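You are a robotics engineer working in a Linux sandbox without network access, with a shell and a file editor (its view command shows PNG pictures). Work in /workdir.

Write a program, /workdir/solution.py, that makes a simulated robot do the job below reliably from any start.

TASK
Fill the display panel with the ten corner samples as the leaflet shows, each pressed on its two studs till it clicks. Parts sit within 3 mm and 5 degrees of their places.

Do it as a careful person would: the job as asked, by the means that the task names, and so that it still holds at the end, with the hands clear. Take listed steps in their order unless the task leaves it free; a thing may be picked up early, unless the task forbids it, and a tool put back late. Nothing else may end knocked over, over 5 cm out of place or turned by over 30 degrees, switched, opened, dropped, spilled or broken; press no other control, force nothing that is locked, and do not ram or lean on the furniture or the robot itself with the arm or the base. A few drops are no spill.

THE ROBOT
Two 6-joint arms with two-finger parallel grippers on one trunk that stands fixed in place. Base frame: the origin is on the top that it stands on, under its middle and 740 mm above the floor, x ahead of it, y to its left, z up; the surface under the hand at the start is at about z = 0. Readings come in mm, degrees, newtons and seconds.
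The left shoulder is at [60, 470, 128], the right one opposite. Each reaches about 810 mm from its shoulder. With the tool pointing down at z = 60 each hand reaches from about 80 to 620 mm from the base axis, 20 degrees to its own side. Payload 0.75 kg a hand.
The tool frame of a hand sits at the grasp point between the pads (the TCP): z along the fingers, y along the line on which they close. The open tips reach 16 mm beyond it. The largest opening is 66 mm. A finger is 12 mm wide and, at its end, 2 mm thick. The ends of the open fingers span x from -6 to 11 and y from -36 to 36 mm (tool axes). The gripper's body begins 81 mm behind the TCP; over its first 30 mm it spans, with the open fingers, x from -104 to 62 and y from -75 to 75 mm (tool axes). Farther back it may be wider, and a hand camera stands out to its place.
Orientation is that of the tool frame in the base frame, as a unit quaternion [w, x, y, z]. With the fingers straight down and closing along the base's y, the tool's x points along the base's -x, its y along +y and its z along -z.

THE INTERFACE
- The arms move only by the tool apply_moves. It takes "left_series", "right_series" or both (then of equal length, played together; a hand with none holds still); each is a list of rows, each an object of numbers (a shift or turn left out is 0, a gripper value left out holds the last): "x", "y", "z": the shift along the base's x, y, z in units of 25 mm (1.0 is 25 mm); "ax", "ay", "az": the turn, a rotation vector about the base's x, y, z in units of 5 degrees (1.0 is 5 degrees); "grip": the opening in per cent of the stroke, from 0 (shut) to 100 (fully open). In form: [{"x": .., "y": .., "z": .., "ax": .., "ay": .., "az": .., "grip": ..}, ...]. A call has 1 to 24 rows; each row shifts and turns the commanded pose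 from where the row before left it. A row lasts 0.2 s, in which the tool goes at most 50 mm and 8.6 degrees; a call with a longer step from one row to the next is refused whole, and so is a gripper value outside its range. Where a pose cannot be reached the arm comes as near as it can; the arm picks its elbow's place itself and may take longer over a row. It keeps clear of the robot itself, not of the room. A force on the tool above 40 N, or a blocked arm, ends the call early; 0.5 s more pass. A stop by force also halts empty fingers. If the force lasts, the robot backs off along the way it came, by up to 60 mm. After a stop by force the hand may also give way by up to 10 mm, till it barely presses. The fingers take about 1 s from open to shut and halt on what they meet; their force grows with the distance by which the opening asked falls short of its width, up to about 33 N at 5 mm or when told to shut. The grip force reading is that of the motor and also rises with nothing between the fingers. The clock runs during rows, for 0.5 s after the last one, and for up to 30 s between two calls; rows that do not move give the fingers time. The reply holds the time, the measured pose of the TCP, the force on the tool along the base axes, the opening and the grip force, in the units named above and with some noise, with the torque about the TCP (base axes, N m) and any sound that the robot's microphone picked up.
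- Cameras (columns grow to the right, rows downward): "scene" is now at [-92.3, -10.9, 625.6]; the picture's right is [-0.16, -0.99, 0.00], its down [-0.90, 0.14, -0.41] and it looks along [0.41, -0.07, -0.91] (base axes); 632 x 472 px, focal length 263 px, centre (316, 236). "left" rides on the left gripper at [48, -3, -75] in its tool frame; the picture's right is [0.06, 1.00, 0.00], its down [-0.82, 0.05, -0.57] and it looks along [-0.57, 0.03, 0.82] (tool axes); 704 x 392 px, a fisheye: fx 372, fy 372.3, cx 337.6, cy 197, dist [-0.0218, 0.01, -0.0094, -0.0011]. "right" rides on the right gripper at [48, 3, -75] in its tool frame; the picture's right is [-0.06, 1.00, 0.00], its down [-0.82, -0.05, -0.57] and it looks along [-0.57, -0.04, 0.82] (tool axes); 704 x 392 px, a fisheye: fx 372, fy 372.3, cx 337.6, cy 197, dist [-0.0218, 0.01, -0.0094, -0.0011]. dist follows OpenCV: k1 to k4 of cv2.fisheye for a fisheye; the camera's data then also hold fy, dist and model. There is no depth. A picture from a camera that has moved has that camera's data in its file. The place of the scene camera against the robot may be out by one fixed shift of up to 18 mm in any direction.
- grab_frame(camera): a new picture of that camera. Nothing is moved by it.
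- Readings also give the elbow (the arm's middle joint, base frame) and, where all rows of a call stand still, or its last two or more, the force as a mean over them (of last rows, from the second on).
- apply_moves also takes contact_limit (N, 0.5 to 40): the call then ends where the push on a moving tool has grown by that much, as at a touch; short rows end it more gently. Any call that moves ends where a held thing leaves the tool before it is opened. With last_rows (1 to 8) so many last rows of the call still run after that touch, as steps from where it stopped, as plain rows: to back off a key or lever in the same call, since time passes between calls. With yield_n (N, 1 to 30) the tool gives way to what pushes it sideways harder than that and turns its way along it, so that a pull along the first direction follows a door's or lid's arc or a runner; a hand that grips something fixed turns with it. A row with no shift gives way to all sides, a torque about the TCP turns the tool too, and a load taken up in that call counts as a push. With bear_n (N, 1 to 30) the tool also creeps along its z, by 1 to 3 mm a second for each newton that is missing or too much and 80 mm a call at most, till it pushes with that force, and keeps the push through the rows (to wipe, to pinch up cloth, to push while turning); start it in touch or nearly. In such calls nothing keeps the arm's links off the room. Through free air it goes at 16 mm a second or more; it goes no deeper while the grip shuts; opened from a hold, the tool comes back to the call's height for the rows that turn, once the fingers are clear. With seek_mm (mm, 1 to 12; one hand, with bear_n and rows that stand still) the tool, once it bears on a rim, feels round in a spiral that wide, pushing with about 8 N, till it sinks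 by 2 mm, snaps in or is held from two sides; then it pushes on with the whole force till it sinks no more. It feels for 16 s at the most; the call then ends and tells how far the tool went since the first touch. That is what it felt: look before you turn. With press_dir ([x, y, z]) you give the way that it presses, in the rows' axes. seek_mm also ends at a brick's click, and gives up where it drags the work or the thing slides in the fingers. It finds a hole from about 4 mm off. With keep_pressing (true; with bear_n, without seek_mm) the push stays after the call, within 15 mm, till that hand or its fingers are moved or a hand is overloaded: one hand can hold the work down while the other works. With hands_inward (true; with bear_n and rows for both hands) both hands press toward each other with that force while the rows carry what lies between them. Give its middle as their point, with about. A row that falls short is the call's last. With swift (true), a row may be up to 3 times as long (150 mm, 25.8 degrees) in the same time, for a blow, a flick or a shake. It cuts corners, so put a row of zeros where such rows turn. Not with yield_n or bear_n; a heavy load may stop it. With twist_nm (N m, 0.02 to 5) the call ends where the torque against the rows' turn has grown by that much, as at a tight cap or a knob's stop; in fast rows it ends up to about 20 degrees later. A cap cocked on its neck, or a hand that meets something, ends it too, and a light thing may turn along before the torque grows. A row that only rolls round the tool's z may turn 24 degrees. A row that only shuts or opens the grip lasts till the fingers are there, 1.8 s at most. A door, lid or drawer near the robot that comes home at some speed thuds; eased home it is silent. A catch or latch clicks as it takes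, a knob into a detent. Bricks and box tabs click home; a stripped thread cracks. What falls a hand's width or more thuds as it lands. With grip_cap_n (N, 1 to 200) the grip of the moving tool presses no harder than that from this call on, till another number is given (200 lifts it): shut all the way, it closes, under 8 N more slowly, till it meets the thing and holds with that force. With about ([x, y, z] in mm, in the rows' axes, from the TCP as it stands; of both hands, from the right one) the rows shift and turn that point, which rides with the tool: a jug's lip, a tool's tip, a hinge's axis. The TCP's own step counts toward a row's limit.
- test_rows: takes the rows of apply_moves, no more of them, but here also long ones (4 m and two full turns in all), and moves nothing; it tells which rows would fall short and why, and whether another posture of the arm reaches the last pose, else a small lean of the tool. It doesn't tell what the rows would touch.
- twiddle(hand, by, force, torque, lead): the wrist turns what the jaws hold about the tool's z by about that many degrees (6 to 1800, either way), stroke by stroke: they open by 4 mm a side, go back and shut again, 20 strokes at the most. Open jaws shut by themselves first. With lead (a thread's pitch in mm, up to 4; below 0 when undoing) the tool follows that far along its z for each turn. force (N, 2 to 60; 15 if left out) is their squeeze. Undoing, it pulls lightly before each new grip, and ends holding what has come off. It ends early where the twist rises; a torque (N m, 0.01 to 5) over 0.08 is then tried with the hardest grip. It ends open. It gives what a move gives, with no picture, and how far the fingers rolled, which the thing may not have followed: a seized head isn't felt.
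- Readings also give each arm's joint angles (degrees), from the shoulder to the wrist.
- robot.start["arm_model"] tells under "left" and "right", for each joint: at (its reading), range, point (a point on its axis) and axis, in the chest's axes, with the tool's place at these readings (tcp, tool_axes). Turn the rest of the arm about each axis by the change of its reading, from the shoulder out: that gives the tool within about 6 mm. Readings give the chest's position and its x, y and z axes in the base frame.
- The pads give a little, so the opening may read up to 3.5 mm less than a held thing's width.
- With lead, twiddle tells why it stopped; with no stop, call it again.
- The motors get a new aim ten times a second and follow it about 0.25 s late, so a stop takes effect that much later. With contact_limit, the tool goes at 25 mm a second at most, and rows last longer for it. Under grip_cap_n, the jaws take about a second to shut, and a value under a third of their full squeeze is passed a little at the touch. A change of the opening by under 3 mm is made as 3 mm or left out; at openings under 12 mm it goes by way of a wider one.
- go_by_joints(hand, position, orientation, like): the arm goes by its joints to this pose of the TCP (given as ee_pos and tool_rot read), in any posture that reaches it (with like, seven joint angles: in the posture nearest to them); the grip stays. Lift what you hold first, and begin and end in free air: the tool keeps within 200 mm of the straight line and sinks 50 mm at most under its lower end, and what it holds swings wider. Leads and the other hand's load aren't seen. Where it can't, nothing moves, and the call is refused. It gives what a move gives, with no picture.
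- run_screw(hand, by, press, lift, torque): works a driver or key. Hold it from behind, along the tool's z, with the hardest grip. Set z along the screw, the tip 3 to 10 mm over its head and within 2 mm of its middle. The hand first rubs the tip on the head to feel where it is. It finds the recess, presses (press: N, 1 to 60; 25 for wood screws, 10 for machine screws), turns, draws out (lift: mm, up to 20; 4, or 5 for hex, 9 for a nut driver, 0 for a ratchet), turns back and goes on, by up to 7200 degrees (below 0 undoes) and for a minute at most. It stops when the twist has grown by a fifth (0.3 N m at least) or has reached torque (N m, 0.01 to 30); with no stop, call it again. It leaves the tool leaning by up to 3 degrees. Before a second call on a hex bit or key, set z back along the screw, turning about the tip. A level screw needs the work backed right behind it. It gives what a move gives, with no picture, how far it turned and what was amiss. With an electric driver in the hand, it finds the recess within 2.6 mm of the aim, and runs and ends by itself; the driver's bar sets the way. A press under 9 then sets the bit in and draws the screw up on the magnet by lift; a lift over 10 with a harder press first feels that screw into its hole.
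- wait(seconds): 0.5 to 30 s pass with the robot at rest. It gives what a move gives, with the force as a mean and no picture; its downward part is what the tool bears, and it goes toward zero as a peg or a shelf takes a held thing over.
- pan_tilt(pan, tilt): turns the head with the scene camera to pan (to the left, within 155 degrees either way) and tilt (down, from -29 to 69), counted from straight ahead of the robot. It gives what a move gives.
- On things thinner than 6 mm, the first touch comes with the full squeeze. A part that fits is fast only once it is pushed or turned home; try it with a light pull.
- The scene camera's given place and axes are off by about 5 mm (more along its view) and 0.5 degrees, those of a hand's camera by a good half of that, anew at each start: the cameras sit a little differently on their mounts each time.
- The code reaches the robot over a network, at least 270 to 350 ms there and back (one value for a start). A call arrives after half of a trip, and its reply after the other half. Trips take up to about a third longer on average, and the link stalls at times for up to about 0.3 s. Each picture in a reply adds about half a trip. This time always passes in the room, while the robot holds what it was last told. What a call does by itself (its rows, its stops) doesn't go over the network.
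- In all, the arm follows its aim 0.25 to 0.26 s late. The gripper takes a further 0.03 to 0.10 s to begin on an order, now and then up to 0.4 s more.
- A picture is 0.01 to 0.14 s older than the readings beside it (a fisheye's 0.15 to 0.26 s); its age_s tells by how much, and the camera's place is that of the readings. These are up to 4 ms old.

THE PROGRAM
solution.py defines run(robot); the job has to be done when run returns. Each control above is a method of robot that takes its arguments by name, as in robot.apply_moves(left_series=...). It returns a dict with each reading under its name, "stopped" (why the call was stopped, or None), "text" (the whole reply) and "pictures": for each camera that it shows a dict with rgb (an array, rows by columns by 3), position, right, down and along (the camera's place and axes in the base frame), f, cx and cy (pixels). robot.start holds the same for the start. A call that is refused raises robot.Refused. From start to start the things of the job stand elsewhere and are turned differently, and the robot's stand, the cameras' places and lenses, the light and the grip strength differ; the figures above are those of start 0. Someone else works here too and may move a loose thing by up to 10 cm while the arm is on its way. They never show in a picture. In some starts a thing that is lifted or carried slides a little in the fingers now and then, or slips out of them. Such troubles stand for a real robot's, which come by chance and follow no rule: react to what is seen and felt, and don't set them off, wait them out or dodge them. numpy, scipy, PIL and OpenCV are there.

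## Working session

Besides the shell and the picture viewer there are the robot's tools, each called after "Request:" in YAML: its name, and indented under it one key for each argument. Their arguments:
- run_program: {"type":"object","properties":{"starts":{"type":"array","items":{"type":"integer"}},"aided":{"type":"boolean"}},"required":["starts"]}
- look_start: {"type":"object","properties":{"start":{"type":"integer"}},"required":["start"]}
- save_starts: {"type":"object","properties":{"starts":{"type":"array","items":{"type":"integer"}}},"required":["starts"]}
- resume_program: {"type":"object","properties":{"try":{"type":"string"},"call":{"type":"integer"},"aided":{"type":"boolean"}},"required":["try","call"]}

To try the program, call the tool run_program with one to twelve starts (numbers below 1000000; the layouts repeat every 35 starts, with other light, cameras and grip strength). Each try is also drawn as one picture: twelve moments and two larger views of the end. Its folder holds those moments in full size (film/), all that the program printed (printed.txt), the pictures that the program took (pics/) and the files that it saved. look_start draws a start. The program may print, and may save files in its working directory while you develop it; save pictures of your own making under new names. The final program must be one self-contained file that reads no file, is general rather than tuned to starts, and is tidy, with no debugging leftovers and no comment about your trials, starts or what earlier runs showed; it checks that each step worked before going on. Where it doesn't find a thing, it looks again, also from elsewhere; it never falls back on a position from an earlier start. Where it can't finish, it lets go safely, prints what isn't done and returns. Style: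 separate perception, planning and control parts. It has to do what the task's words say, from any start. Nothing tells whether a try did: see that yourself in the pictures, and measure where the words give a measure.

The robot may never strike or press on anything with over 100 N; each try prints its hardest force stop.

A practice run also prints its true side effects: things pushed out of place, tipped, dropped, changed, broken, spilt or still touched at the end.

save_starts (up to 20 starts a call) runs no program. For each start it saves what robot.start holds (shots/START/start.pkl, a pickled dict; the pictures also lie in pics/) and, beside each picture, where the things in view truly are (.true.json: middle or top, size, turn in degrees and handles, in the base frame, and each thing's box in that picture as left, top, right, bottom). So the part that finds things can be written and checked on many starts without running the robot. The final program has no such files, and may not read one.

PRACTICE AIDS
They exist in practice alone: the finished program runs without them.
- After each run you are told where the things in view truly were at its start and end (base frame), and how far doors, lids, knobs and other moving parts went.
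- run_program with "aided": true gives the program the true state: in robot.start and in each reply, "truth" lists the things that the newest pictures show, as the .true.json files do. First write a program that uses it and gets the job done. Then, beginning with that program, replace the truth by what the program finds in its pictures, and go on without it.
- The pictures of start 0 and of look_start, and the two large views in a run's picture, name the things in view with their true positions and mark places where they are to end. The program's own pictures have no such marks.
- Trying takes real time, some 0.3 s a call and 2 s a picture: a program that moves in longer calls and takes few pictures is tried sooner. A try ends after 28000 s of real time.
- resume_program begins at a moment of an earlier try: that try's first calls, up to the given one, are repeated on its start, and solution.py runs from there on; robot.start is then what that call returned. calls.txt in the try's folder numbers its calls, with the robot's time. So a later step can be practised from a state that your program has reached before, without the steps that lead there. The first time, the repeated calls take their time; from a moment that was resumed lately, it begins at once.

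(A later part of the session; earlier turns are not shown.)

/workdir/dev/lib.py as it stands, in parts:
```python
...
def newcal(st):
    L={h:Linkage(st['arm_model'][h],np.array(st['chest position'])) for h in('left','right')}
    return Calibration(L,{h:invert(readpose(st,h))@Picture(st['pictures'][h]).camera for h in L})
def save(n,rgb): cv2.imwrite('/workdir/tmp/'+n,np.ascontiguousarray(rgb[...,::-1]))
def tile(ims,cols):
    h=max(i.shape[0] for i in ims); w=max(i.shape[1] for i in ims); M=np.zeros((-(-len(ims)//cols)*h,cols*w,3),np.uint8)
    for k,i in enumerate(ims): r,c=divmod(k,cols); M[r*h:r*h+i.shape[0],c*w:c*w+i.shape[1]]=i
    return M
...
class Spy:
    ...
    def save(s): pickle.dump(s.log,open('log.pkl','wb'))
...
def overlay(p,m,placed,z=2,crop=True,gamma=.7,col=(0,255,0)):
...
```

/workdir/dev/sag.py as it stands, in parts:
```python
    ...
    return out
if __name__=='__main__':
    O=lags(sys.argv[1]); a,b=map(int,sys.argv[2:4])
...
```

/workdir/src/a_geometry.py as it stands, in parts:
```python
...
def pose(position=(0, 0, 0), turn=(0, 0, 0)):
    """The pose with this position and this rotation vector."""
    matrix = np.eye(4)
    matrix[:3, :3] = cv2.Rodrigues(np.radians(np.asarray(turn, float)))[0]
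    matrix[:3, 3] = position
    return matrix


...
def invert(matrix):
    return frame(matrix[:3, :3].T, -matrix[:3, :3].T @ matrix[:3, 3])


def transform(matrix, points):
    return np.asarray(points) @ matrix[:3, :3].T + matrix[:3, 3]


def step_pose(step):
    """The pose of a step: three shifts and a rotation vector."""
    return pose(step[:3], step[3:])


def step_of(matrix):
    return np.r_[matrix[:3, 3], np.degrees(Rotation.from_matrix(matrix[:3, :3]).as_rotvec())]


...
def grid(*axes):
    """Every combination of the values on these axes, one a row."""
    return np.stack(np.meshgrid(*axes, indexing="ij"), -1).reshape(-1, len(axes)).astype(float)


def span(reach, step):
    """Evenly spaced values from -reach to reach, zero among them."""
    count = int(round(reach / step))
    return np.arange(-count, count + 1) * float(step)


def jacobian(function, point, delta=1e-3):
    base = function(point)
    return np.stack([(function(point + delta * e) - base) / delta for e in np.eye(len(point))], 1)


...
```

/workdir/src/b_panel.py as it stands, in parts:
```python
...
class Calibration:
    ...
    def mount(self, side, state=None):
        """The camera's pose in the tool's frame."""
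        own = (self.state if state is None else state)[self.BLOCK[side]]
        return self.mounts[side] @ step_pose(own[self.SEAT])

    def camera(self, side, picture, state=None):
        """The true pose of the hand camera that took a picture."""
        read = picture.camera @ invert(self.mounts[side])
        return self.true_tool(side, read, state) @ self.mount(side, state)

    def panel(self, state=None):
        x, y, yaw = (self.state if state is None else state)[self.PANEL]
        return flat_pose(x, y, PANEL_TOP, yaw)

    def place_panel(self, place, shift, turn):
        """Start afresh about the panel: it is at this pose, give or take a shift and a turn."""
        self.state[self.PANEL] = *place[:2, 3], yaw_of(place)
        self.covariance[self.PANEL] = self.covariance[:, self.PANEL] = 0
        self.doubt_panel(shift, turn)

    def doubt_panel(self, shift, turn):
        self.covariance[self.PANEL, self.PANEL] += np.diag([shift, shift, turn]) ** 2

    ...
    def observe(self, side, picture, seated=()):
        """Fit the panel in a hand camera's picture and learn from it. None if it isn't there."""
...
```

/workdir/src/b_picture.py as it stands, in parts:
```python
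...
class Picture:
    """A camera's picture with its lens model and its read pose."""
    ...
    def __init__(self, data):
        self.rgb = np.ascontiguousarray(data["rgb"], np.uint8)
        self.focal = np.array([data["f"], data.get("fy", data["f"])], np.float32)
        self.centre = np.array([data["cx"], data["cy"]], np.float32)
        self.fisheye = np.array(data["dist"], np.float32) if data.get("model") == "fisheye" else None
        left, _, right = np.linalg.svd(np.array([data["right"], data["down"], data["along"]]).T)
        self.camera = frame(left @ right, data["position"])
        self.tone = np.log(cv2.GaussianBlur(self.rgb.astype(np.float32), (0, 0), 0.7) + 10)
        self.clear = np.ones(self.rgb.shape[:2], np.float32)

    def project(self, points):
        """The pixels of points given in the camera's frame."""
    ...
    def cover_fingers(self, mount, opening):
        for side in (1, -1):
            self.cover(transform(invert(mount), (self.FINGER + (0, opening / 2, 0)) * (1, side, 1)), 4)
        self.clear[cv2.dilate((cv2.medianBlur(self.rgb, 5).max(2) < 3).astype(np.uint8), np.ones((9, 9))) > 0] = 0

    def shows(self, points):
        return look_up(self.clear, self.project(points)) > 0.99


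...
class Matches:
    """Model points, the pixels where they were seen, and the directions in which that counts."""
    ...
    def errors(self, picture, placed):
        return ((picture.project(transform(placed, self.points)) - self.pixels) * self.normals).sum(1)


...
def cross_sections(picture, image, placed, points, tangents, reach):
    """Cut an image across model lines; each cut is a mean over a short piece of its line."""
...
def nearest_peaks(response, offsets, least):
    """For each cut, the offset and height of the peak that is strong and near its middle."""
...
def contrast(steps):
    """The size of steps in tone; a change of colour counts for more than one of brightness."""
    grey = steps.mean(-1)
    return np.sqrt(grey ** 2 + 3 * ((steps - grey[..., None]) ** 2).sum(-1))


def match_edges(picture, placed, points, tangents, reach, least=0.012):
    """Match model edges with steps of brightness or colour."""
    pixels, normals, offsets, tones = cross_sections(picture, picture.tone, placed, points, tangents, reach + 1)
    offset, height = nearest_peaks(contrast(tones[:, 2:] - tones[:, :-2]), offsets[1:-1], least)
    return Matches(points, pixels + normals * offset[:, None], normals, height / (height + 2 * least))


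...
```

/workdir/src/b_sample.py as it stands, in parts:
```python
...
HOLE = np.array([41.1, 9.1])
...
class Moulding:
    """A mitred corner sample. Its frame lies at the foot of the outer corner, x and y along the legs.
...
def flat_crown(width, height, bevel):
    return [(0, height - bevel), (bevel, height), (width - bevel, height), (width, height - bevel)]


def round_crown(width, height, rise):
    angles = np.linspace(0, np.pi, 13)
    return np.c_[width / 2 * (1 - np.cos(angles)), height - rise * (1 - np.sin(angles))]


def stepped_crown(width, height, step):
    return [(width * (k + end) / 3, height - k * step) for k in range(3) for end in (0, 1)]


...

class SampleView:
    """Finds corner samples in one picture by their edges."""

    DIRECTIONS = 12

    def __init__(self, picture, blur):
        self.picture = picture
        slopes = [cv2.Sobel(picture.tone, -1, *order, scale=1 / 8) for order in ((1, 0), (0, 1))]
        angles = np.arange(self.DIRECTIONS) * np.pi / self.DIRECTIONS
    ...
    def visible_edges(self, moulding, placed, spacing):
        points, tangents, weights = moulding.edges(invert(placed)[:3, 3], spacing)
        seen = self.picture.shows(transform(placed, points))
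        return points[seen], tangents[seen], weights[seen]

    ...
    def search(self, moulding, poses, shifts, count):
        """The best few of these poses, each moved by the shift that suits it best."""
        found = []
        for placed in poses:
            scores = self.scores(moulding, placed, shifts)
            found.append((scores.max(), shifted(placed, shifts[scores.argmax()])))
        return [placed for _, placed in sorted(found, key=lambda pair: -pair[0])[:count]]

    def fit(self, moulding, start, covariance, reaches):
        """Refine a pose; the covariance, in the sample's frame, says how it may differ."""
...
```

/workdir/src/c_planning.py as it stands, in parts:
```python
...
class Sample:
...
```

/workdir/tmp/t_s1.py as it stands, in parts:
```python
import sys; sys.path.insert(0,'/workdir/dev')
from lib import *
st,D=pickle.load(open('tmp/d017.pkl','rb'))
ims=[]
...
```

View /workdir/tmp/m0.png

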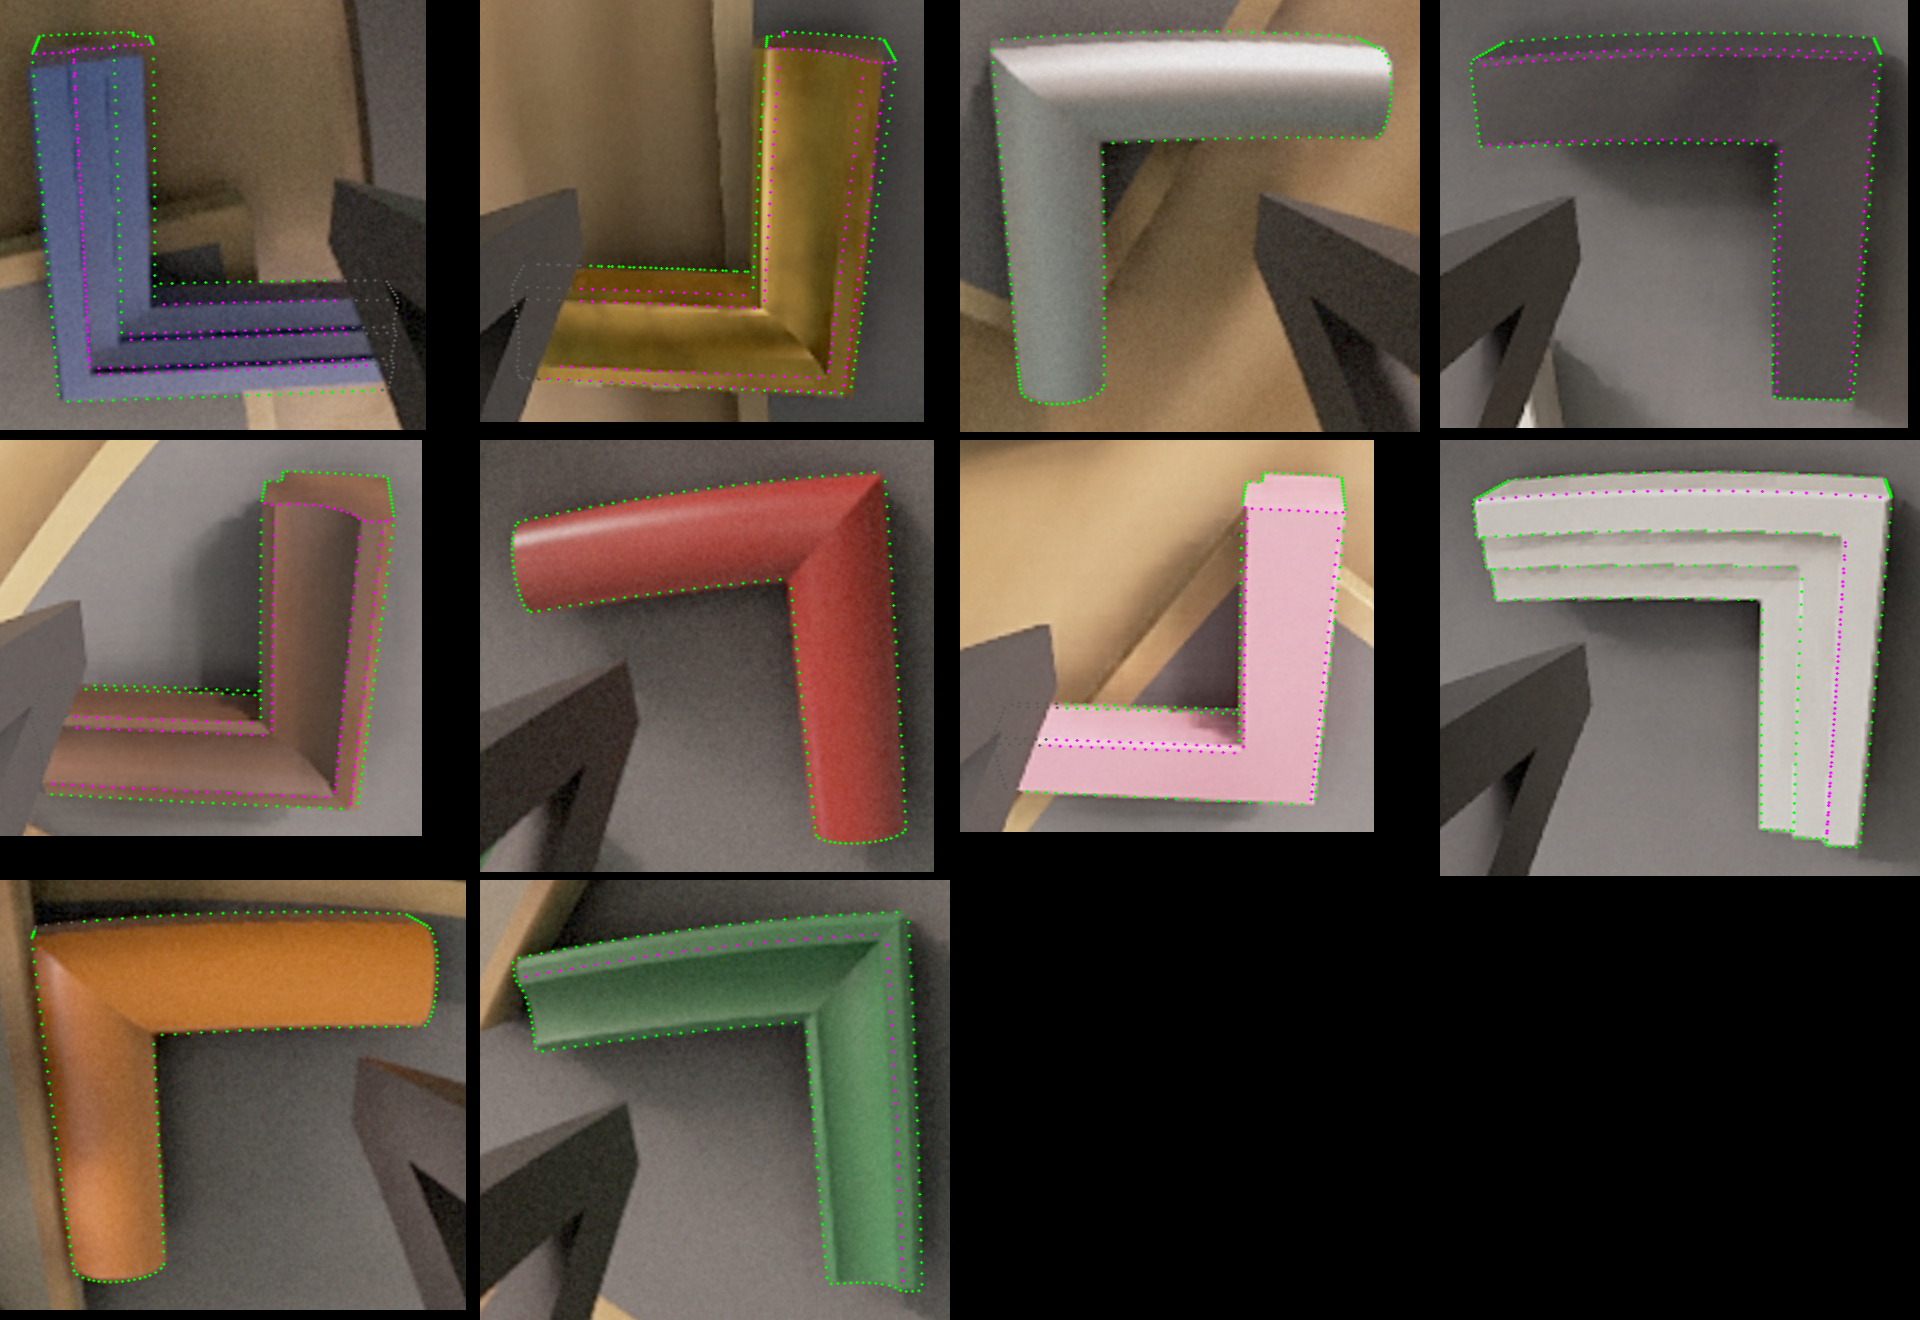

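```bash
cd /workdir; cat > tmp/t_bundle.py <<'E'
import sys; sys.path.insert(0,'/workdir/dev')
from lib import *
st,D=pickle.load(open('tmp/d017.pkl','rb'))
S={l[0]:Sample(*l) for l in LEAFLET}
def initial(name):
    out=[]; m=MOULDINGS[name]
    for k,d in enumerate(D):
        if d.get('name')!=name or (k>=76 and d['tag'] not in('view','pre','lifted','over')) or d['width']<1 or k in(79,): continue
        p=Picture(d['data']); p.cover_fingers(d['mount'],d['width']+.8); V=SampleView(p,3.)
        if d['tag'] in('view','pre'):
            e=invert(d['camera'])@d['place']
            poses=[e@pose(m.middle,(b,c,a))@pose(-m.middle) for a in span(3,3) for b in (span(8,4) if name in('blue','pink') else [0]) for c in (span(8,4) if name in('blue','pink') else [0])]
            sh=grid(span(8,1.5),span(8,1.5),span(3,3))@e[:3,:3].T
        elif d['tag']=='shape':
            e=invert(d['camera'])@d['panel']@S[name].seat; poses=[e]; sh=grid(span(2,1),span(2,1),span(1,1))@e[:3,:3].T
        else:
            tool=invert(d['mount']); e=tool@invert(d['hold'])
            poses=[tool@pose((0,0,8),(0,a,0))@pose((0,0,-8))@invert(d['hold']) for a in span(12,2)]
            sh=grid(span(10,1),span(2,1),span(8,1.5))@tool[:3,:3].T
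        F=[V.fit(m,s,np.diag([3,3,3,3,3,3.])**2,(6,4,2.5,2)) for s in V.search(m,poses,sh,3)]; f=max(F,key=lambda f:f.support)
        del V.steps
        out.append([k,V,f.placed,e])
    return out
def bundle(name,make,th,sig,obs,iters=6):
    th=np.array(th,float); th0=th.copy()
    for it in range(iters):
        m=Moulding(make(th)); H=np.diag(1/np.array(sig,float)**2); g=H@(th-th0); sup=[]
        dP=[(Moulding(make(th+1e-3*e)).profile-m.profile)/1e-3 for e in np.eye(len(th))]
        for o in obs:
            k,V,pl,e=o; f=V.fit(m,pl,np.diag([3,3,3,3,3,3.])**2,(3,2) if it<3 else (2,)); o[2]=pl=f.placed; sup.append(f.support)
            if f.support<.5: continue
            pts,t,w=V.visible_edges(m,pl,2.5); M=match_edges(V.picture,pl,pts,t,3 if it<3 else 2); M.weights*=w
            r=M.errors(V.picture,pl); W=M.weights/(1+(r/(1.2 if it<3 else .7))**2)**2/.25
            sw=pts[:,0]<pts[:,1]; uv=np.c_[pts[:,:2].min(1),pts[:,2]]
            s=np.clip(((uv[:,None]-m.profile)*m.sides).sum(2)/((m.sides**2).sum(1)+1e-9),0,1); j=np.linalg.norm(uv[:,None]-m.profile-s[...,None]*m.sides,axis=2).argmin(1); s=s[np.arange(len(j)),j][:,None]
            A=[]
            for d in dP:
                duv=d[j]*(1-s)+np.roll(d,-1,0)[j]*s; dp=np.c_[duv[:,0]*sw,duv[:,0]*~sw,duv[:,1]]
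                A.append((Matches(pts+1e-2*dp,M.pixels,M.normals,M.weights).errors(V.picture,pl)-r)/1e-2)
            A=np.array(A).T; B=jacobian(lambda x:M.errors(V.picture,pl@step_pose(x)),np.zeros(6))
            BB=np.linalg.inv(B.T@(B*W[:,None])+np.eye(6)*.05); AB=A.T@(B*W[:,None])
            H+=A.T@(A*W[:,None])-AB@BB@AB.T; g+=A.T@(W*r)-AB@BB@(B.T@(W*r))
        th=th-np.linalg.solve(H,g)
    print(name,th,'sd',np.sqrt(np.diag(np.linalg.inv(H))),'sup',np.array(sup))
    for k,V,pl,e in obs:
        if D[k]['tag']=='shape': print('   shape',k,step_of(invert(e)@pl))
    save(f'b_{name}.png',tile([overlay(V.picture,Moulding(make(th)),pl,2)[:520,:640] for k,V,pl,e in obs if D[k]['tag'] not in('hover','pressed')],4))
    return th
if __name__=='__main__':
  for name in sys.argv[1:]:
    m=MOULDINGS[name]; obs=initial(name); w,h=m.width,m.height
    if name in('blue','white'): bundle(name,lambda t:[(0,t[1]),(t[2],t[1]),(t[2],t[4]),(t[3],t[4]),(t[3],t[5]),(t[0],t[5])],[w,h,w/3,2*w/3,h-2.4,h-4.8],[1]*6,obs)
    elif name in('black','pink'): bundle(name,lambda t:flat_crown(*t),[w,h,1],[1]*3,obs)
    elif name in('red','silver','orange'): bundle(name,lambda t:round_crown(*t),[w,h,6],[1]*3,obs)
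    else:
        c=m.crown; n=len(c); bundle(name,lambda t:np.c_[np.r_[0,t[:n-1]],t[n-1:]],np.r_[c[1:,0],c[:,1]],[.6]*(2*n-1),obs)
E
OMP_NUM_THREADS=1 timeout 500 python tmp/t_bundle.py blue white black pink red > tmp/o1.txt & OMP_NUM_THREADS=1 timeout 500 python tmp/t_bundle.py silver orange gold brown green; wait; cat tmp/o1.txt
```

```text
silver [19.14 17.57  6.11] sd [0.03 0.07 0.14] sup [0.86 0.97 0.91 0.92 0.99 0.95 0.63 0.77 0.69 0.98 0.9 ]
   shape 39 [ 1.75  3.19 -0.66  0.59  0.05  0.59]
   shape 40 [-1.79  2.33  1.5  -0.78 -0.06 -0.28]
   shape 41 [ 0.84  2.75 -0.86  0.37 -2.66  0.8 ]
   shape 42 [-0.94 -0.09  6.58 -7.16  3.75 -0.54]
   shape 43 [-0.19 -0.33  2.98 -1.38 -1.41 -0.13]
orange [21.62 17.8   7.21] sd [0.07 0.4  0.3 ] sup [0.89 0.94]
gold [ 1.97  5.9   6.78  8.6  12.03 16.05 18.97 20.88 23.16 17.89 20.27 20.08 18.48 16.79 15.45 14.84 15.17 16.01 14.59] sd [0.03 0.03 0.4  0.48 0.57 0.56 0.58 0.03 0.02 0.08 0.07 0.07 0.45 0.37 0.27 0.21 0.33 0.08 0.08] sup [0.87 0.87 0.9  0.93 0.94 0.92 0.85 0.9  0.84]
   shape 30 [ 0.16  0.17 -0.76  0.11 -0.53 -0.23]
   shape 31 [ 0.13  0.53 -0.34  0.62 -0.27 -0.38]
   shape 32 [-0.19 -0.2  -0.13 -0.44  0.39 -0.17]
brown [ 1.87  5.84  6.78  8.42 12.26 16.08 18.77 20.76 23.09 18.39 20.02 19.63 18.3  16.67 14.96 14.59 14.6  15.69 14.26] sd [0.03 0.02 0.38 0.36 0.43 0.58 0.32 0.03 0.02 0.06 0.05 0.06 0.43 0.26 0.16 0.13 0.16 0.06 0.07] sup [0.96 0.97 0.98 0.95 0.97 0.9  0.87 0.84 0.87 0.93 0.91]
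   shape 60 [-0.21 -1.15 -0.5  -0.5   0.12 -0.2 ]
   shape 61 [ 0.1  -0.01 -0.39 -0.09 -0.36  0.03]
   shape 62 [-0.08  0.43  0.15 -0.55 -0.02  0.03]
   shape 63 [-0.18  0.07  0.86 -1.28  0.88 -0.16]
   shape 64 [ 0.01 -0.14  0.45 -0.67 -0.07  0.02]
green [ 3.99  6.52  9.12 13.09 16.99 20.07 16.96 18.01 15.73 14.05 12.86 13.2  13.5 ] sd [0.04 0.46 0.43 0.42 0.6  0.03 0.29 0.27 0.38 0.29 0.27 0.28 0.29] sup [0.88 0.83 0.73 0.7 ]
blue [21.16 18.41  7.1  14.1  16.43 14.16] sd [0.02 0.06 0.02 0.02 0.06 0.07] sup [0.89 0.93 0.9  0.7  0.79 0.79 0.81 0.86 0.78 0.78]
   shape 20 [ 0.64 -0.09  0.13 -0.25 -0.04  0.4 ]
   shape 21 [ 0.06  0.46 -0.05  0.14 -0.34 -0.34]
   shape 22 [ 0.21 -0.16 -0.95 -0.4  -0.68 -0.09]
   shape 23 [-0.05 -0.4   3.69 -2.24  3.59 -0.02]
white [22.17 18.36  7.59 14.54 16.22 13.84] sd [0.02 0.22 0.02 0.02 0.21 0.2 ] sup [0.91 0.96 0.91 0.88]
black [18.05 18.17  0.96] sd [0.02 0.06 0.01] sup [0.81 0.86 0.87 0.84 0.92 0.9  0.94 0.89 0.81 0.75]
   shape 50 [ 0.29 -0.28  0.45 -0.64  0.39  0.05]
   shape 51 [ 0.46 -0.09  0.82 -0.77  0.61  0.15]
   shape 52 [ 0.15 -0.1   0.05 -0.09  0.26 -0.01]
   shape 53 [ 0.38 -0.26  0.64 -0.66 -0.28  0.09]
pink [18.28 17.47  1.05] sd [0.04 0.11 0.03] sup [0.83 0.88 0.94]
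red [20.22 17.76  6.7 ] sd [0.04 0.06 0.15] sup [0.97 0.9  1.   0.95 0.94 0.96 0.84 0.79 0.92 0.82 0.93]
   shape 71 [-0.35  0.55  2.86 -0.45  1.29 -0.37]
   shape 72 [-1.2  -1.09 -0.24  0.67  0.02  0.19]
   shape 73 [ 0.14 -0.65  2.38 -2.36 -0.14  0.44]
   shape 74 [-0.35 -0.34  2.92  0.33  1.19 -0.05]
   shape 75 [ 0.66 -0.98  3.44 -1.46 -2.88  0.22]
```

```bash
cd /workdir; python - <<'E'
s=open('src/b_picture.py').read()
s=s.replace('''        self.tone = np.log(cv2.GaussianBlur(self.rgb.astype(np.float32), (0, 0), 0.7) + 10)
''','''        self.smooth = cv2.GaussianBlur(self.rgb.astype(np.float32), (0, 0), 0.7) + 10
        self.tone = np.log(self.smooth)
''')
s=s.replace('''    pixels, normals, offsets, tones = cross_sections(picture, picture.tone, placed, points, tangents, reach + 1)
    offset, height = nearest_peaks(contrast(tones[:, 2:] - tones[:, :-2]), offsets[1:-1], least)
''','''    pixels, normals, offsets, cuts = cross_sections(picture, picture.smooth, placed, points, tangents, reach + 1)
    steps = (cuts[:, 2:] - cuts[:, :-2]) / (cuts.mean(1, keepdims=True) + 1)
    offset, height = nearest_peaks(contrast(steps), offsets[1:-1], least)
''')
open('src/b_picture.py','w').write(s)
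s=open('src/b_sample.py').read()
a=s.index('def stepped_crown'); b=s.index('class SampleView')
s=s[:a]+'''def stepped_crown(width, height):
    return np.array([(0, 0), (0.34, 0), (0.34, -2.2), (0.66, -2.2), (0.66, -4.4), (1, -4.4)]) * (width, 1) + (0, height)


OGEE_CROWN = [(0, 18), (1.9, 20), (5.8, 20), (6.8, 18.4), (8.5, 16.7), (12.1, 15.2), (16, 14.7), (18.9, 14.9),
              (20.8, 15.8), (23, 14.4)]
SCOOPED_CROWN = [(0, 17), (1, 18), (4, 18), (6, 15.8), (9, 14), (13, 13), (17.5, 12.9), (18, 13.5), (20, 13.5)]

MOULDINGS = {
    "blue": Moulding(stepped_crown(21, 18.6)),
    "gold": Moulding(OGEE_CROWN),
    "silver": Moulding(round_crown(19, 17, 6.2)),
    "black": Moulding(flat_crown(18, 18, 1)),
    "brown": Moulding(OGEE_CROWN),
    "red": Moulding(round_crown(20, 18, 6.6)),
    "pink": Moulding(flat_crown(18, 17, 1)),
    "white": Moulding(stepped_crown(22, 18)),
    "orange": Moulding(round_crown(21, 18, 6.8)),
    "green": Moulding(SCOOPED_CROWN),
}


'''+s[b:]
open('src/b_sample.py','w').write(s)
E
OMP_NUM_THREADS=1 timeout 500 python tmp/t_bundle.py blue white black pink red > tmp/o1.txt & OMP_NUM_THREADS=1 timeout 500 python tmp/t_bundle.py silver orange gold brown green | grep -v shape; wait; grep -v shape tmp/o1.txt
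```

```text
silver [19.18 17.28  6.27] sd [0.03 0.07 0.13] sup [0.97 0.98 0.94 0.93 0.96 0.96 0.72 0.77 0.62 0.96 0.98]
orange [21.28 17.31  7.05] sd [0.07 0.42 0.29] sup [0.89 0.96]
gold [ 1.92  5.86  6.82  8.45 12.14 16.04 18.83 20.78 23.08 18.1  20.1  19.67 18.4  16.66 15.06 14.42 14.91 15.71 14.44] sd [0.03 0.03 0.42 0.45 0.53 0.52 0.57 0.03 0.02 0.07 0.06 0.06 0.47 0.3  0.24 0.18 0.29 0.07 0.07] sup [0.92 0.94 0.68 0.96 0.98 0.99 0.93 0.88 0.88]
brown [ 1.87  5.8   6.78  8.28 12.27 16.13 18.65 20.74 23.07 18.32 20.03 19.6  18.35 16.73 14.97 14.53 14.69 15.61 14.38] sd [0.03 0.02 0.4  0.4  0.43 0.56 0.45 0.03 0.02 0.08 0.05 0.05 0.48 0.24 0.16 0.13 0.18 0.06 0.06] sup [0.96 0.97 0.99 0.98 0.99 0.99 0.96 0.9  0.88 0.95 0.91]
green [ 1.61  3.94  6.28  8.78 13.1  17.41 18.03 20.03 16.47 17.73 17.91 16.08 14.13 12.91 13.49 13.72 13.28] sd [0.03 0.05 0.49 0.36 0.38 0.59 0.6  0.03 0.31 0.26 0.25 0.4  0.27 0.24 0.26 0.29 0.28] sup [0.9  0.9  0.86 0.81]
blue [20.95 18.53  6.94 13.74 16.23 13.94] sd [0.02 0.05 0.02 0.02 0.05 0.06] sup [0.98 0.94 0.93 0.9  0.82 0.83 0.87 0.95 0.66 0.84]
white [22.06 18.13  7.54 14.52 16.01 13.67] sd [0.02 0.22 0.02 0.02 0.21 0.21] sup [0.87 0.93 0.92 0.91]
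black [18.07 18.1   0.95] sd [0.02 0.05 0.01] sup [0.81 0.86 0.83 0.83 0.9  0.88 0.92 0.89 0.8  0.79]
pink [18.15 17.28  0.98] sd [0.04 0.1  0.03] sup [0.82 0.85 0.97]
red [20.26 17.86  6.7 ] sd [0.03 0.05 0.13] sup [1.   1.   1.   1.   0.99 0.96 0.97 0.95 0.86 0.94 0.97]
```

View /workdir/tmp/b_green.png

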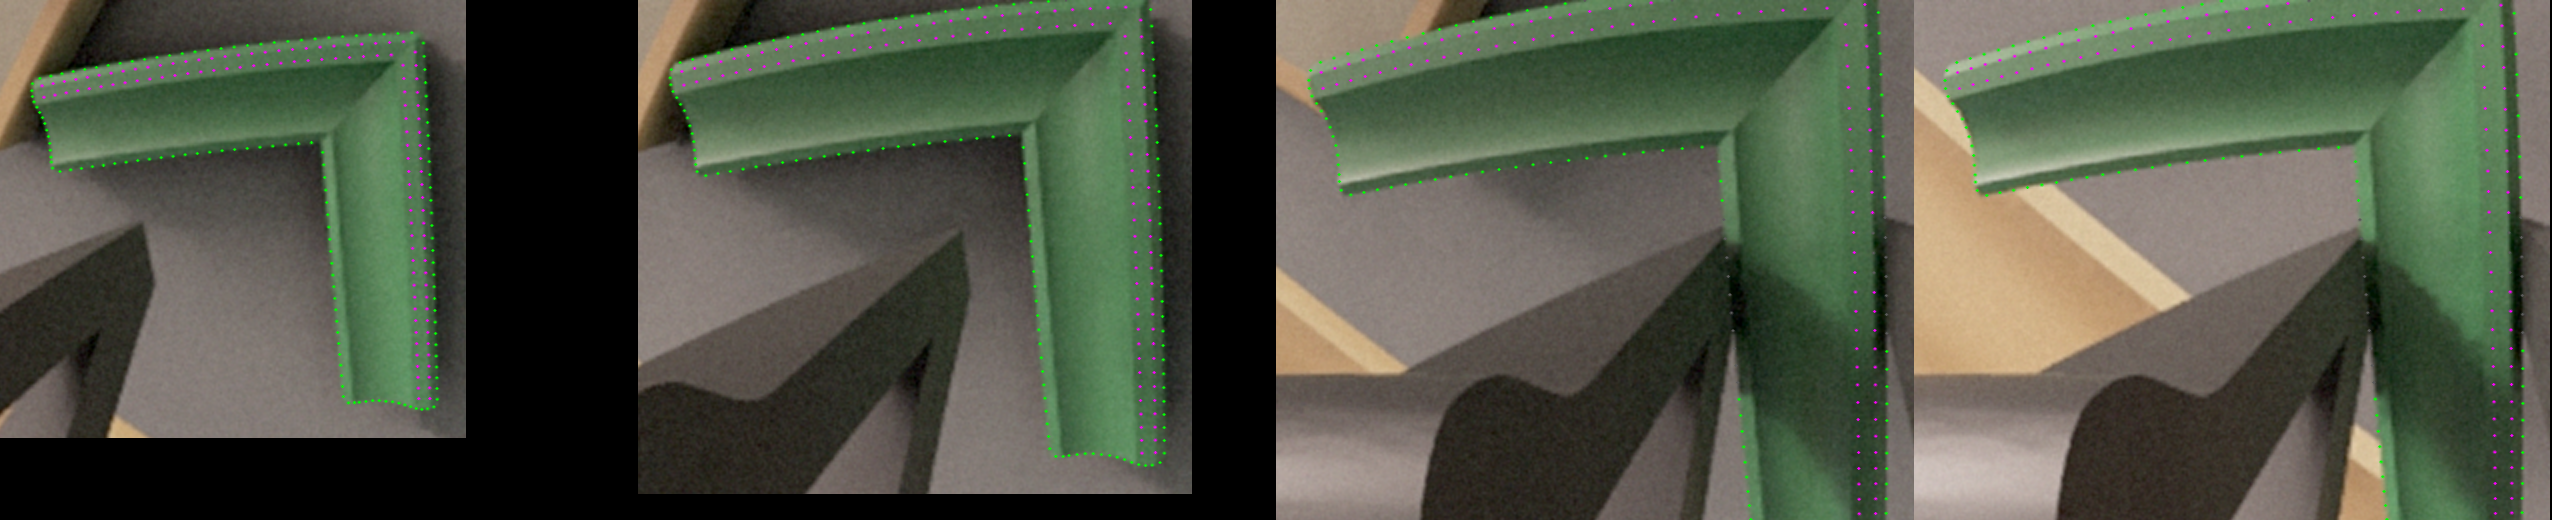

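```bash
cd /workdir; python - <<'E'
s=open('src/b_sample.py').read()
a=s.index('def stepped_crown'); b=s.index('class SampleView')
s=s[:a]+'''def stepped_crown(width, height):
    return np.array([(0, 1), (0.335, 1), (0.335, 0.88), (0.66, 0.88), (0.66, 0.755), (1, 0.755)]) * (width, height)


def scooped_crown(width, height):
    return np.array([(0, 0.91), (0.08, 1), (0.25, 0.98), (0.295, 0.92), (0.365, 0.835), (0.53, 0.75), (0.7, 0.725),
                     (0.815, 0.74), (0.9, 0.78), (1, 0.72)]) * (width, height)


MOULDINGS = {
    "blue": Moulding(stepped_crown(21, 18.6)),
    "gold": Moulding(scooped_crown(23, 20)),
    "silver": Moulding(round_crown(19, 17, 6.2)),
    "black": Moulding(flat_crown(18, 18, 1)),
    "brown": Moulding(scooped_crown(23, 20)),
    "red": Moulding(round_crown(20, 18, 6.6)),
    "pink": Moulding(flat_crown(18, 17, 1)),
    "white": Moulding(stepped_crown(22, 18)),
    "orange": Moulding(round_crown(21, 18, 6.8)),
    "green": Moulding(scooped_crown(20, 18)),
}


'''+s[b:]
open('src/b_sample.py','w').write(s)
E
cat > tmp/t_b2.py <<'E'
import sys; sys.path.insert(0,'/workdir/tmp')
from t_bundle import *
for name in sys.argv[1:]:
    m=MOULDINGS[name]; obs=initial(name); u=np.array([0,.025,.075,.15,.25,.37,.5])
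    def make(t): return np.c_[np.r_[u,1-u[-2::-1]]*t[0],np.r_[t[1:],t[-2:0:-1]]]
    bundle(name,make,np.r_[m.width,np.interp(u*m.width,*m.crown.T)],[1]*8,obs); print(np.interp(u*m.width,*m.crown.T))
E
OMP_NUM_THREADS=1 timeout 500 python tmp/t_b2.py red > tmp/o1.txt & OMP_NUM_THREADS=1 timeout 500 python tmp/t_b2.py silver | grep -v shape; wait; grep -v shape tmp/o1.txt
cat > tmp/t_s2.py <<'E'
import sys; sys.path.insert(0,'/workdir/dev')
from lib import *
st,D=pickle.load(open('tmp/d017.pkl','rb')); C=newcal(st); C.place_panel(D[0]['panel'],.3,.1)
S={l[0]:Sample(*l) for l in LEAFLET}; ims=[]
holes=np.array([[*HOLE,0],[*HOLE[::-1],0]])
for k,d in enumerate(D[:76]):
    h=d['side']; p=Picture(d['data']); p.cover_fingers(C.mount(h),d['width']+.8); seated=[(S[n].moulding,S[n].seat) for n in d['seated']]
    if d['tag'] in('view','pre'): continue
    if d['tag'] in('lifted','over','hover','pressed'):
        m=MOULDINGS[d['name']]; V=SampleView(p,3.); tool=invert(C.mount(h)); e=tool@invert(d['hold'])
        poses=[tool@pose((0,0,8),(0,a,0))@pose((0,0,-8))@invert(d['hold']) for a in span(12,2)]
        sh=grid(span(10,1),span(2,1),span(8,1.5))@tool[:3,:3].T
        F=[V.fit(m,s,np.diag([3,3,3,3,3,3.])**2,(6,4,2.5,2)) for s in V.search(m,poses,sh,3)]; f=max(F,key=lambda f:f.support)
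        print(k,d['name'],d['tag'],np.array([x.support for x in F]),'in hand',step_of(invert(tool)@f.placed@d['hold']),end=' ')
        if d['tag']=='lifted': print(); continue
        g=C.observe(h,p,seated+[(m,invert(C.panel())@C.camera(h,p)@f.placed)])
        rel=invert(C.panel()@S[d['name']].seat)@C.camera(h,p)@f.placed
        print('panel',g and (g.count,round(g.support,2)),'holes',(transform(rel,holes)-holes).ravel())
        if d['tag']=='pressed': ims.append(overlay(p,m,f.placed,2))
    else:
        if d['tag']=='shape' and D[k-1]['tag']=='pressed': C.doubt_panel(3,.5)
        g=C.observe(h,p,seated)
save('m0.png',tile(ims,3))
E
OMP_NUM_THREADS=1 timeout 500 python tmp/t_s2.py
```

```text
silver [19.1  11.62 12.96 14.23 15.55 16.54 17.08 17.24] sd [0.04 0.18 0.13 0.12 0.15 0.07 0.11 0.11] sup [0.98 0.97 0.95 0.91 0.97 0.97 0.69 0.82 0.67 0.95 0.98]
[10.8  12.64 14.03 15.22 16.17 16.79 17.  ]
red [20.04 12.5  13.15 14.84 15.99 17.18 17.67 17.92] sd [0.02 0.06 0.08 0.07 0.09 0.05 0.08 0.09] sup [1.   1.   1.   1.   0.98 0.96 0.97 0.94 0.92 0.95 0.93]
[11.4  13.36 14.84 16.1  17.12 17.77 18.  ]
16 blue lifted [0.8  0.81 0.82] in hand [-2.59  0.83  5.72  0.39 -1.12 -0.35] 
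17 blue over [0.71 0.62 0.79] in hand [-2.41  0.87  5.58  1.39 -1.09 -0.11] panel (51, np.float64(0.89)) holes [-0.86  0.2  16.08 -0.92  0.15 16.19]
18 blue hover [0.61 0.79 0.79] in hand [-2.1   0.23  5.48  0.48 -1.4  -0.14] panel (37, np.float64(0.82)) holes [ 0.08 -0.21  3.18 -0.01 -0.3   2.91]
19 blue pressed [0.83 0.82 0.58] in hand [-1.78  0.24  4.4   0.16  0.46 -0.29] panel (43, np.float64(0.98)) holes [0.5  0.98 1.28 0.46 0.94 1.07]
26 gold lifted [0.69 0.64 0.67] in hand [ -3.24   1.26   6.92   0.07 -10.09   0.64] 
27 gold over [0.96 0.96 0.96] in hand [-1.91  0.36 -1.41 -0.13  0.45 -0.01] panel (70, np.float64(0.96)) holes [-0.54 -0.67 39.96 -0.53 -0.66 40.01]
28 gold hover [0.98 0.98 0.69] in hand [-1.73  0.5  -1.47 -0.18  0.25 -0.07] panel (48, np.float64(1.0)) holes [ 1.25  0.38 13.63  1.22  0.35 13.31]
29 gold pressed [0.98 0.98 0.72] in hand [-1.49  0.48 -2.24 -0.16  0.04 -0.14] panel (39, np.float64(0.98)) holes [ 0.16 -0.06  0.09  0.27  0.06  0.06]
35 silver lifted [0.94 0.94 0.82] in hand [ 2.75 -0.13 -1.24 -0.06  0.13  1.  ] 
36 silver over [0.93 0.92 0.93] in hand [ 4.33  0.3  -0.37  1.66 -4.8   0.53] panel (97, np.float64(0.92)) holes [-5.29 -0.08 39.21 -4.97 -0.01 35.21]
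37 silver hover [0.97 0.96 0.97] in hand [ 4.13  0.15 -0.26  1.29 -4.36  0.54] panel (63, np.float64(0.89)) holes [-0.73 -0.48  7.39 -0.71 -0.61  4.28]
38 silver pressed [0.96 0.96 0.78] in hand [ 2.54 -0.51 -1.36 -0.97  0.72  0.35] panel (61, np.float64(0.91)) holes [-0.42  1.09  1.95 -0.43  1.07  2.  ]
46 black lifted [0.57 0.54 0.86] in hand [ 0.51  0.8  -0.75  0.01  0.08 -0.71] 
47 black over [0.84 0.84 0.73] in hand [ 0.87  0.71  1.5  -0.11 -1.94 -0.17] panel (94, np.float64(0.8)) holes [-1.17 -3.12 36.35 -1.5  -3.48 37.87]
48 black hover [0.91 0.91 0.9 ] in hand [ 0.92  0.71  1.35 -0.67 -1.81  0.12] panel (75, np.float64(0.99)) holes [ 2.24  1.04  5.45  1.24 -0.01  6.63]
49 black pressed [0.89 0.89 0.73] in hand [0.72 0.96 0.07 0.68 0.25 0.05] panel (63, np.float64(0.91)) holes [ 2.09 -0.1   1.32  1.92 -0.27  1.45]
56 brown lifted [0.99 0.99 0.99] in hand [-2.52  0.71 -1.93  0.14 -0.05 -0.46] 
57 brown over [0.97 0.97 0.97] in hand [-2.51  0.72 -1.86  0.2  -0.05 -0.47] panel (65, np.float64(0.88)) holes [-2.83 -0.66 40.38 -2.91 -0.74 41.09]
58 brown hover [0.98 0.98 0.98] in hand [-2.49  0.74 -1.95  0.22 -0.17 -0.48] panel (58, np.float64(1.0)) holes [-0.73 -1.1   4.77 -0.92 -1.29  4.91]
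59 brown pressed [0.94 0.87 0.98] in hand [-2.88  0.86 -3.05  0.62  2.84 -0.38] panel (55, np.float64(0.98)) holes [-0.22  0.35  0.92 -0.15  0.4   1.85]
67 red lifted [0.99 0.98 0.98] in hand [ 4.17 -0.98  0.12 -1.28  1.12  0.3 ] 
68 red over [1. 1. 1.] in hand [ 4.14 -0.9   0.22 -1.11  0.92  0.3 ] panel (72, np.float64(0.9)) holes [-1.2  -6.51 38.72 -0.76 -6.08 38.67]
69 red hover [0.96 0.96 0.96] in hand [ 3.98 -0.95 -0.27 -1.63  1.98  0.15] panel (55, np.float64(0.83)) holes [ 0.29  1.02 11.62 -0.22  0.49 12.28]
70 red pressed [0.93 0.89 0.87] in hand [ 4.13 -0.87 -5.06 -1.76  2.08  0.04] panel (28, np.float64(0.72)) holes [-0.86 -0.5   1.64 -0.72 -0.36  1.61]
```

```bash
cd /workdir; cat >> dev/lib.py <<'E'
def panel_overlay(im,p,placed,z=2):
    for P,c in((MARKS[:,0],(0,255,255)),(STUDS,(255,0,0)),(BORDER[:,0],(255,255,0))):
        Q=transform(placed,P); ok=p.shows(Q)
        for q in p.project(Q)[ok]: cv2.circle(im,tuple(np.round(((q+.5)*z-.5)*16).astype(int)),18,c,-1,cv2.LINE_AA,4)
    return im
E
sed -i "s|if d\['tag'\]=='pressed': ims.append(overlay(p,m,f.placed,2))|if d['tag']=='pressed' and d['name'] in('black','silver'): ims.append(panel_overlay(overlay(p,m,f.placed,2,False),p,invert(C.camera(h,p))@C.panel())); print('   fit vs filter',step_of(invert(invert(C.camera(h,p))@C.panel()@S[d['name']].seat)@g.placed@S[d['name']].seat))|; s|tile(ims,3)|tile(ims,1)|" tmp/t_s2.py; OMP_NUM_THREADS=1 timeout 500 python tmp/t_s2.py | grep -A1 "silver pressed\|black pressed"
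```

```text
38 silver pressed [0.96 0.96 0.78] in hand [ 2.54 -0.51 -1.36 -0.97  0.72  0.35] panel (61, np.float64(0.91)) holes [-0.42  1.09  1.95 -0.43  1.07  2.  ]
   fit vs filter [-0.03  0.33 -0.08  0.03 -0.07 -0.02]
--
49 black pressed [0.89 0.89 0.73] in hand [0.72 0.96 0.07 0.68 0.25 0.05] panel (63, np.float64(0.91)) holes [ 2.09 -0.1   1.32  1.92 -0.27  1.45]
   fit vs filter [ 0.25 -0.04  0.03  0.   -0.07  0.02]
```

View /workdir/tmp/m0.png

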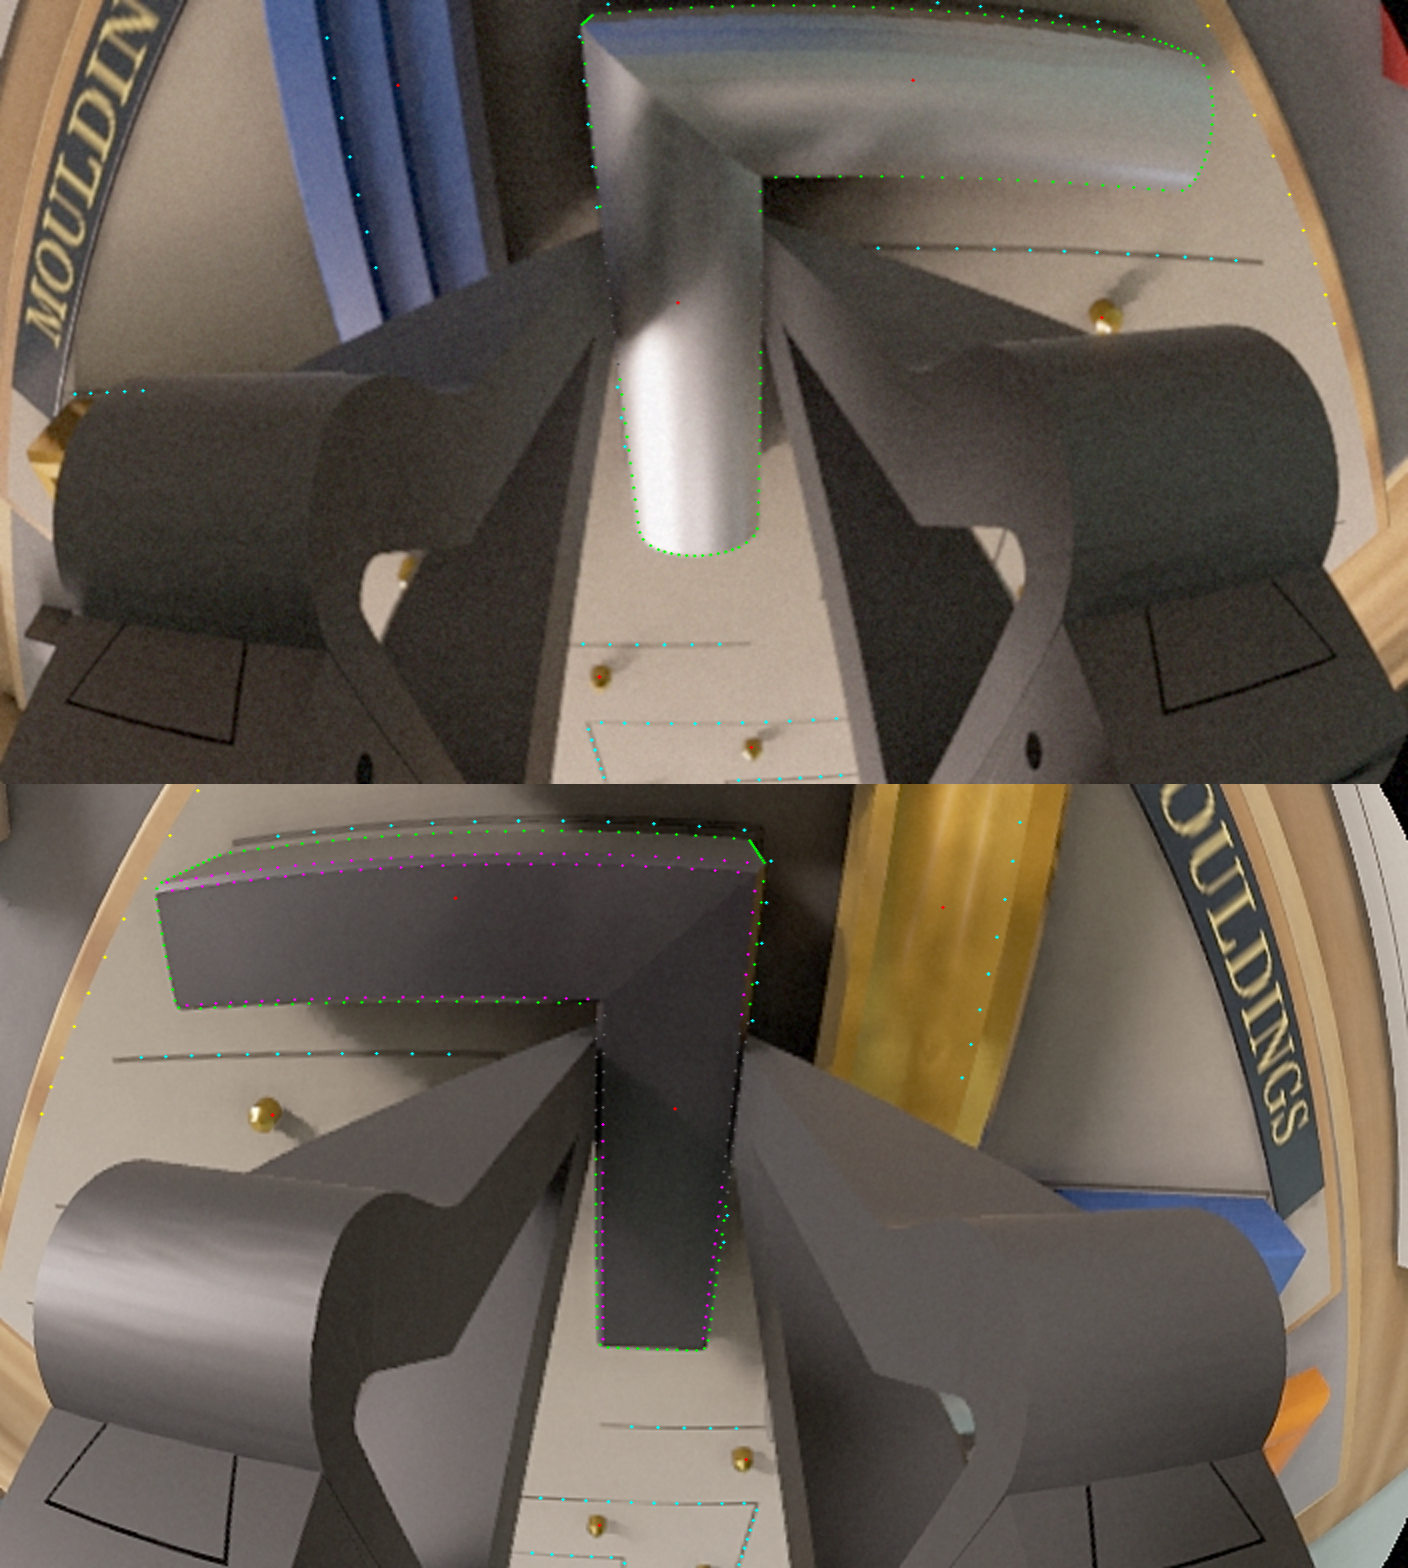

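Request:
save_starts:
  starts: [40,41,42,43,44,45,46,47,48,49,50,51,52,53,54,55,56,57,58,59]

```text
shots/40: start.pkl, pics/000_scene.true.json, pics/000_right.true.json, pics/000_left.true.json
shots/41: start.pkl, pics/000_scene.true.json, pics/000_right.true.json, pics/000_left.true.json
shots/42: start.pkl, pics/000_scene.true.json, pics/000_right.true.json, pics/000_left.true.json
shots/43: start.pkl, pics/000_scene.true.json, pics/000_right.true.json, pics/000_left.true.json
shots/44: start.pkl, pics/000_scene.true.json, pics/000_right.true.json, pics/000_left.true.json
shots/45: start.pkl, pics/000_scene.true.json, pics/000_right.true.json, pics/000_left.true.json
shots/46: start.pkl, pics/000_scene.true.json, pics/000_right.true.json, pics/000_left.true.json
shots/47: start.pkl, pics/000_scene.true.json, pics/000_right.true.json, pics/000_left.true.json
shots/48: start.pkl, pics/000_scene.true.json, pics/000_right.true.json, pics/000_left.true.json
shots/49: start.pkl, pics/000_scene.true.json, pics/000_right.true.json, pics/000_left.true.json
shots/50: start.pkl, pics/000_scene.true.json, pics/000_right.true.json, pics/000_left.true.json
shots/51: start.pkl, pics/000_scene.true.json, pics/000_right.true.json, pics/000_left.true.json
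shots/52: start.pkl, pics/000_scene.true.json, pics/000_right.true.json, pics/000_left.true.json
shots/53: start.pkl, pics/000_scene.true.json, pics/000_right.true.json, pics/000_left.true.json
shots/54: start.pkl, pics/000_scene.true.json, pics/000_right.true.json, pics/000_left.true.json
shots/55: start.pkl, pics/000_scene.true.json, pics/000_right.true.json, pics/000_left.true.json
shots/56: start.pkl, pics/000_scene.true.json, pics/000_right.true.json, pics/000_left.true.json
shots/57: start.pkl, pics/000_scene.true.json, pics/000_right.true.json, pics/000_left.true.json
shots/58: start.pkl, pics/000_scene.true.json, pics/000_right.true.json, pics/000_left.true.json
shots/59: start.pkl, pics/000_scene.true.json, pics/000_right.true.json, pics/000_left.true.json
```

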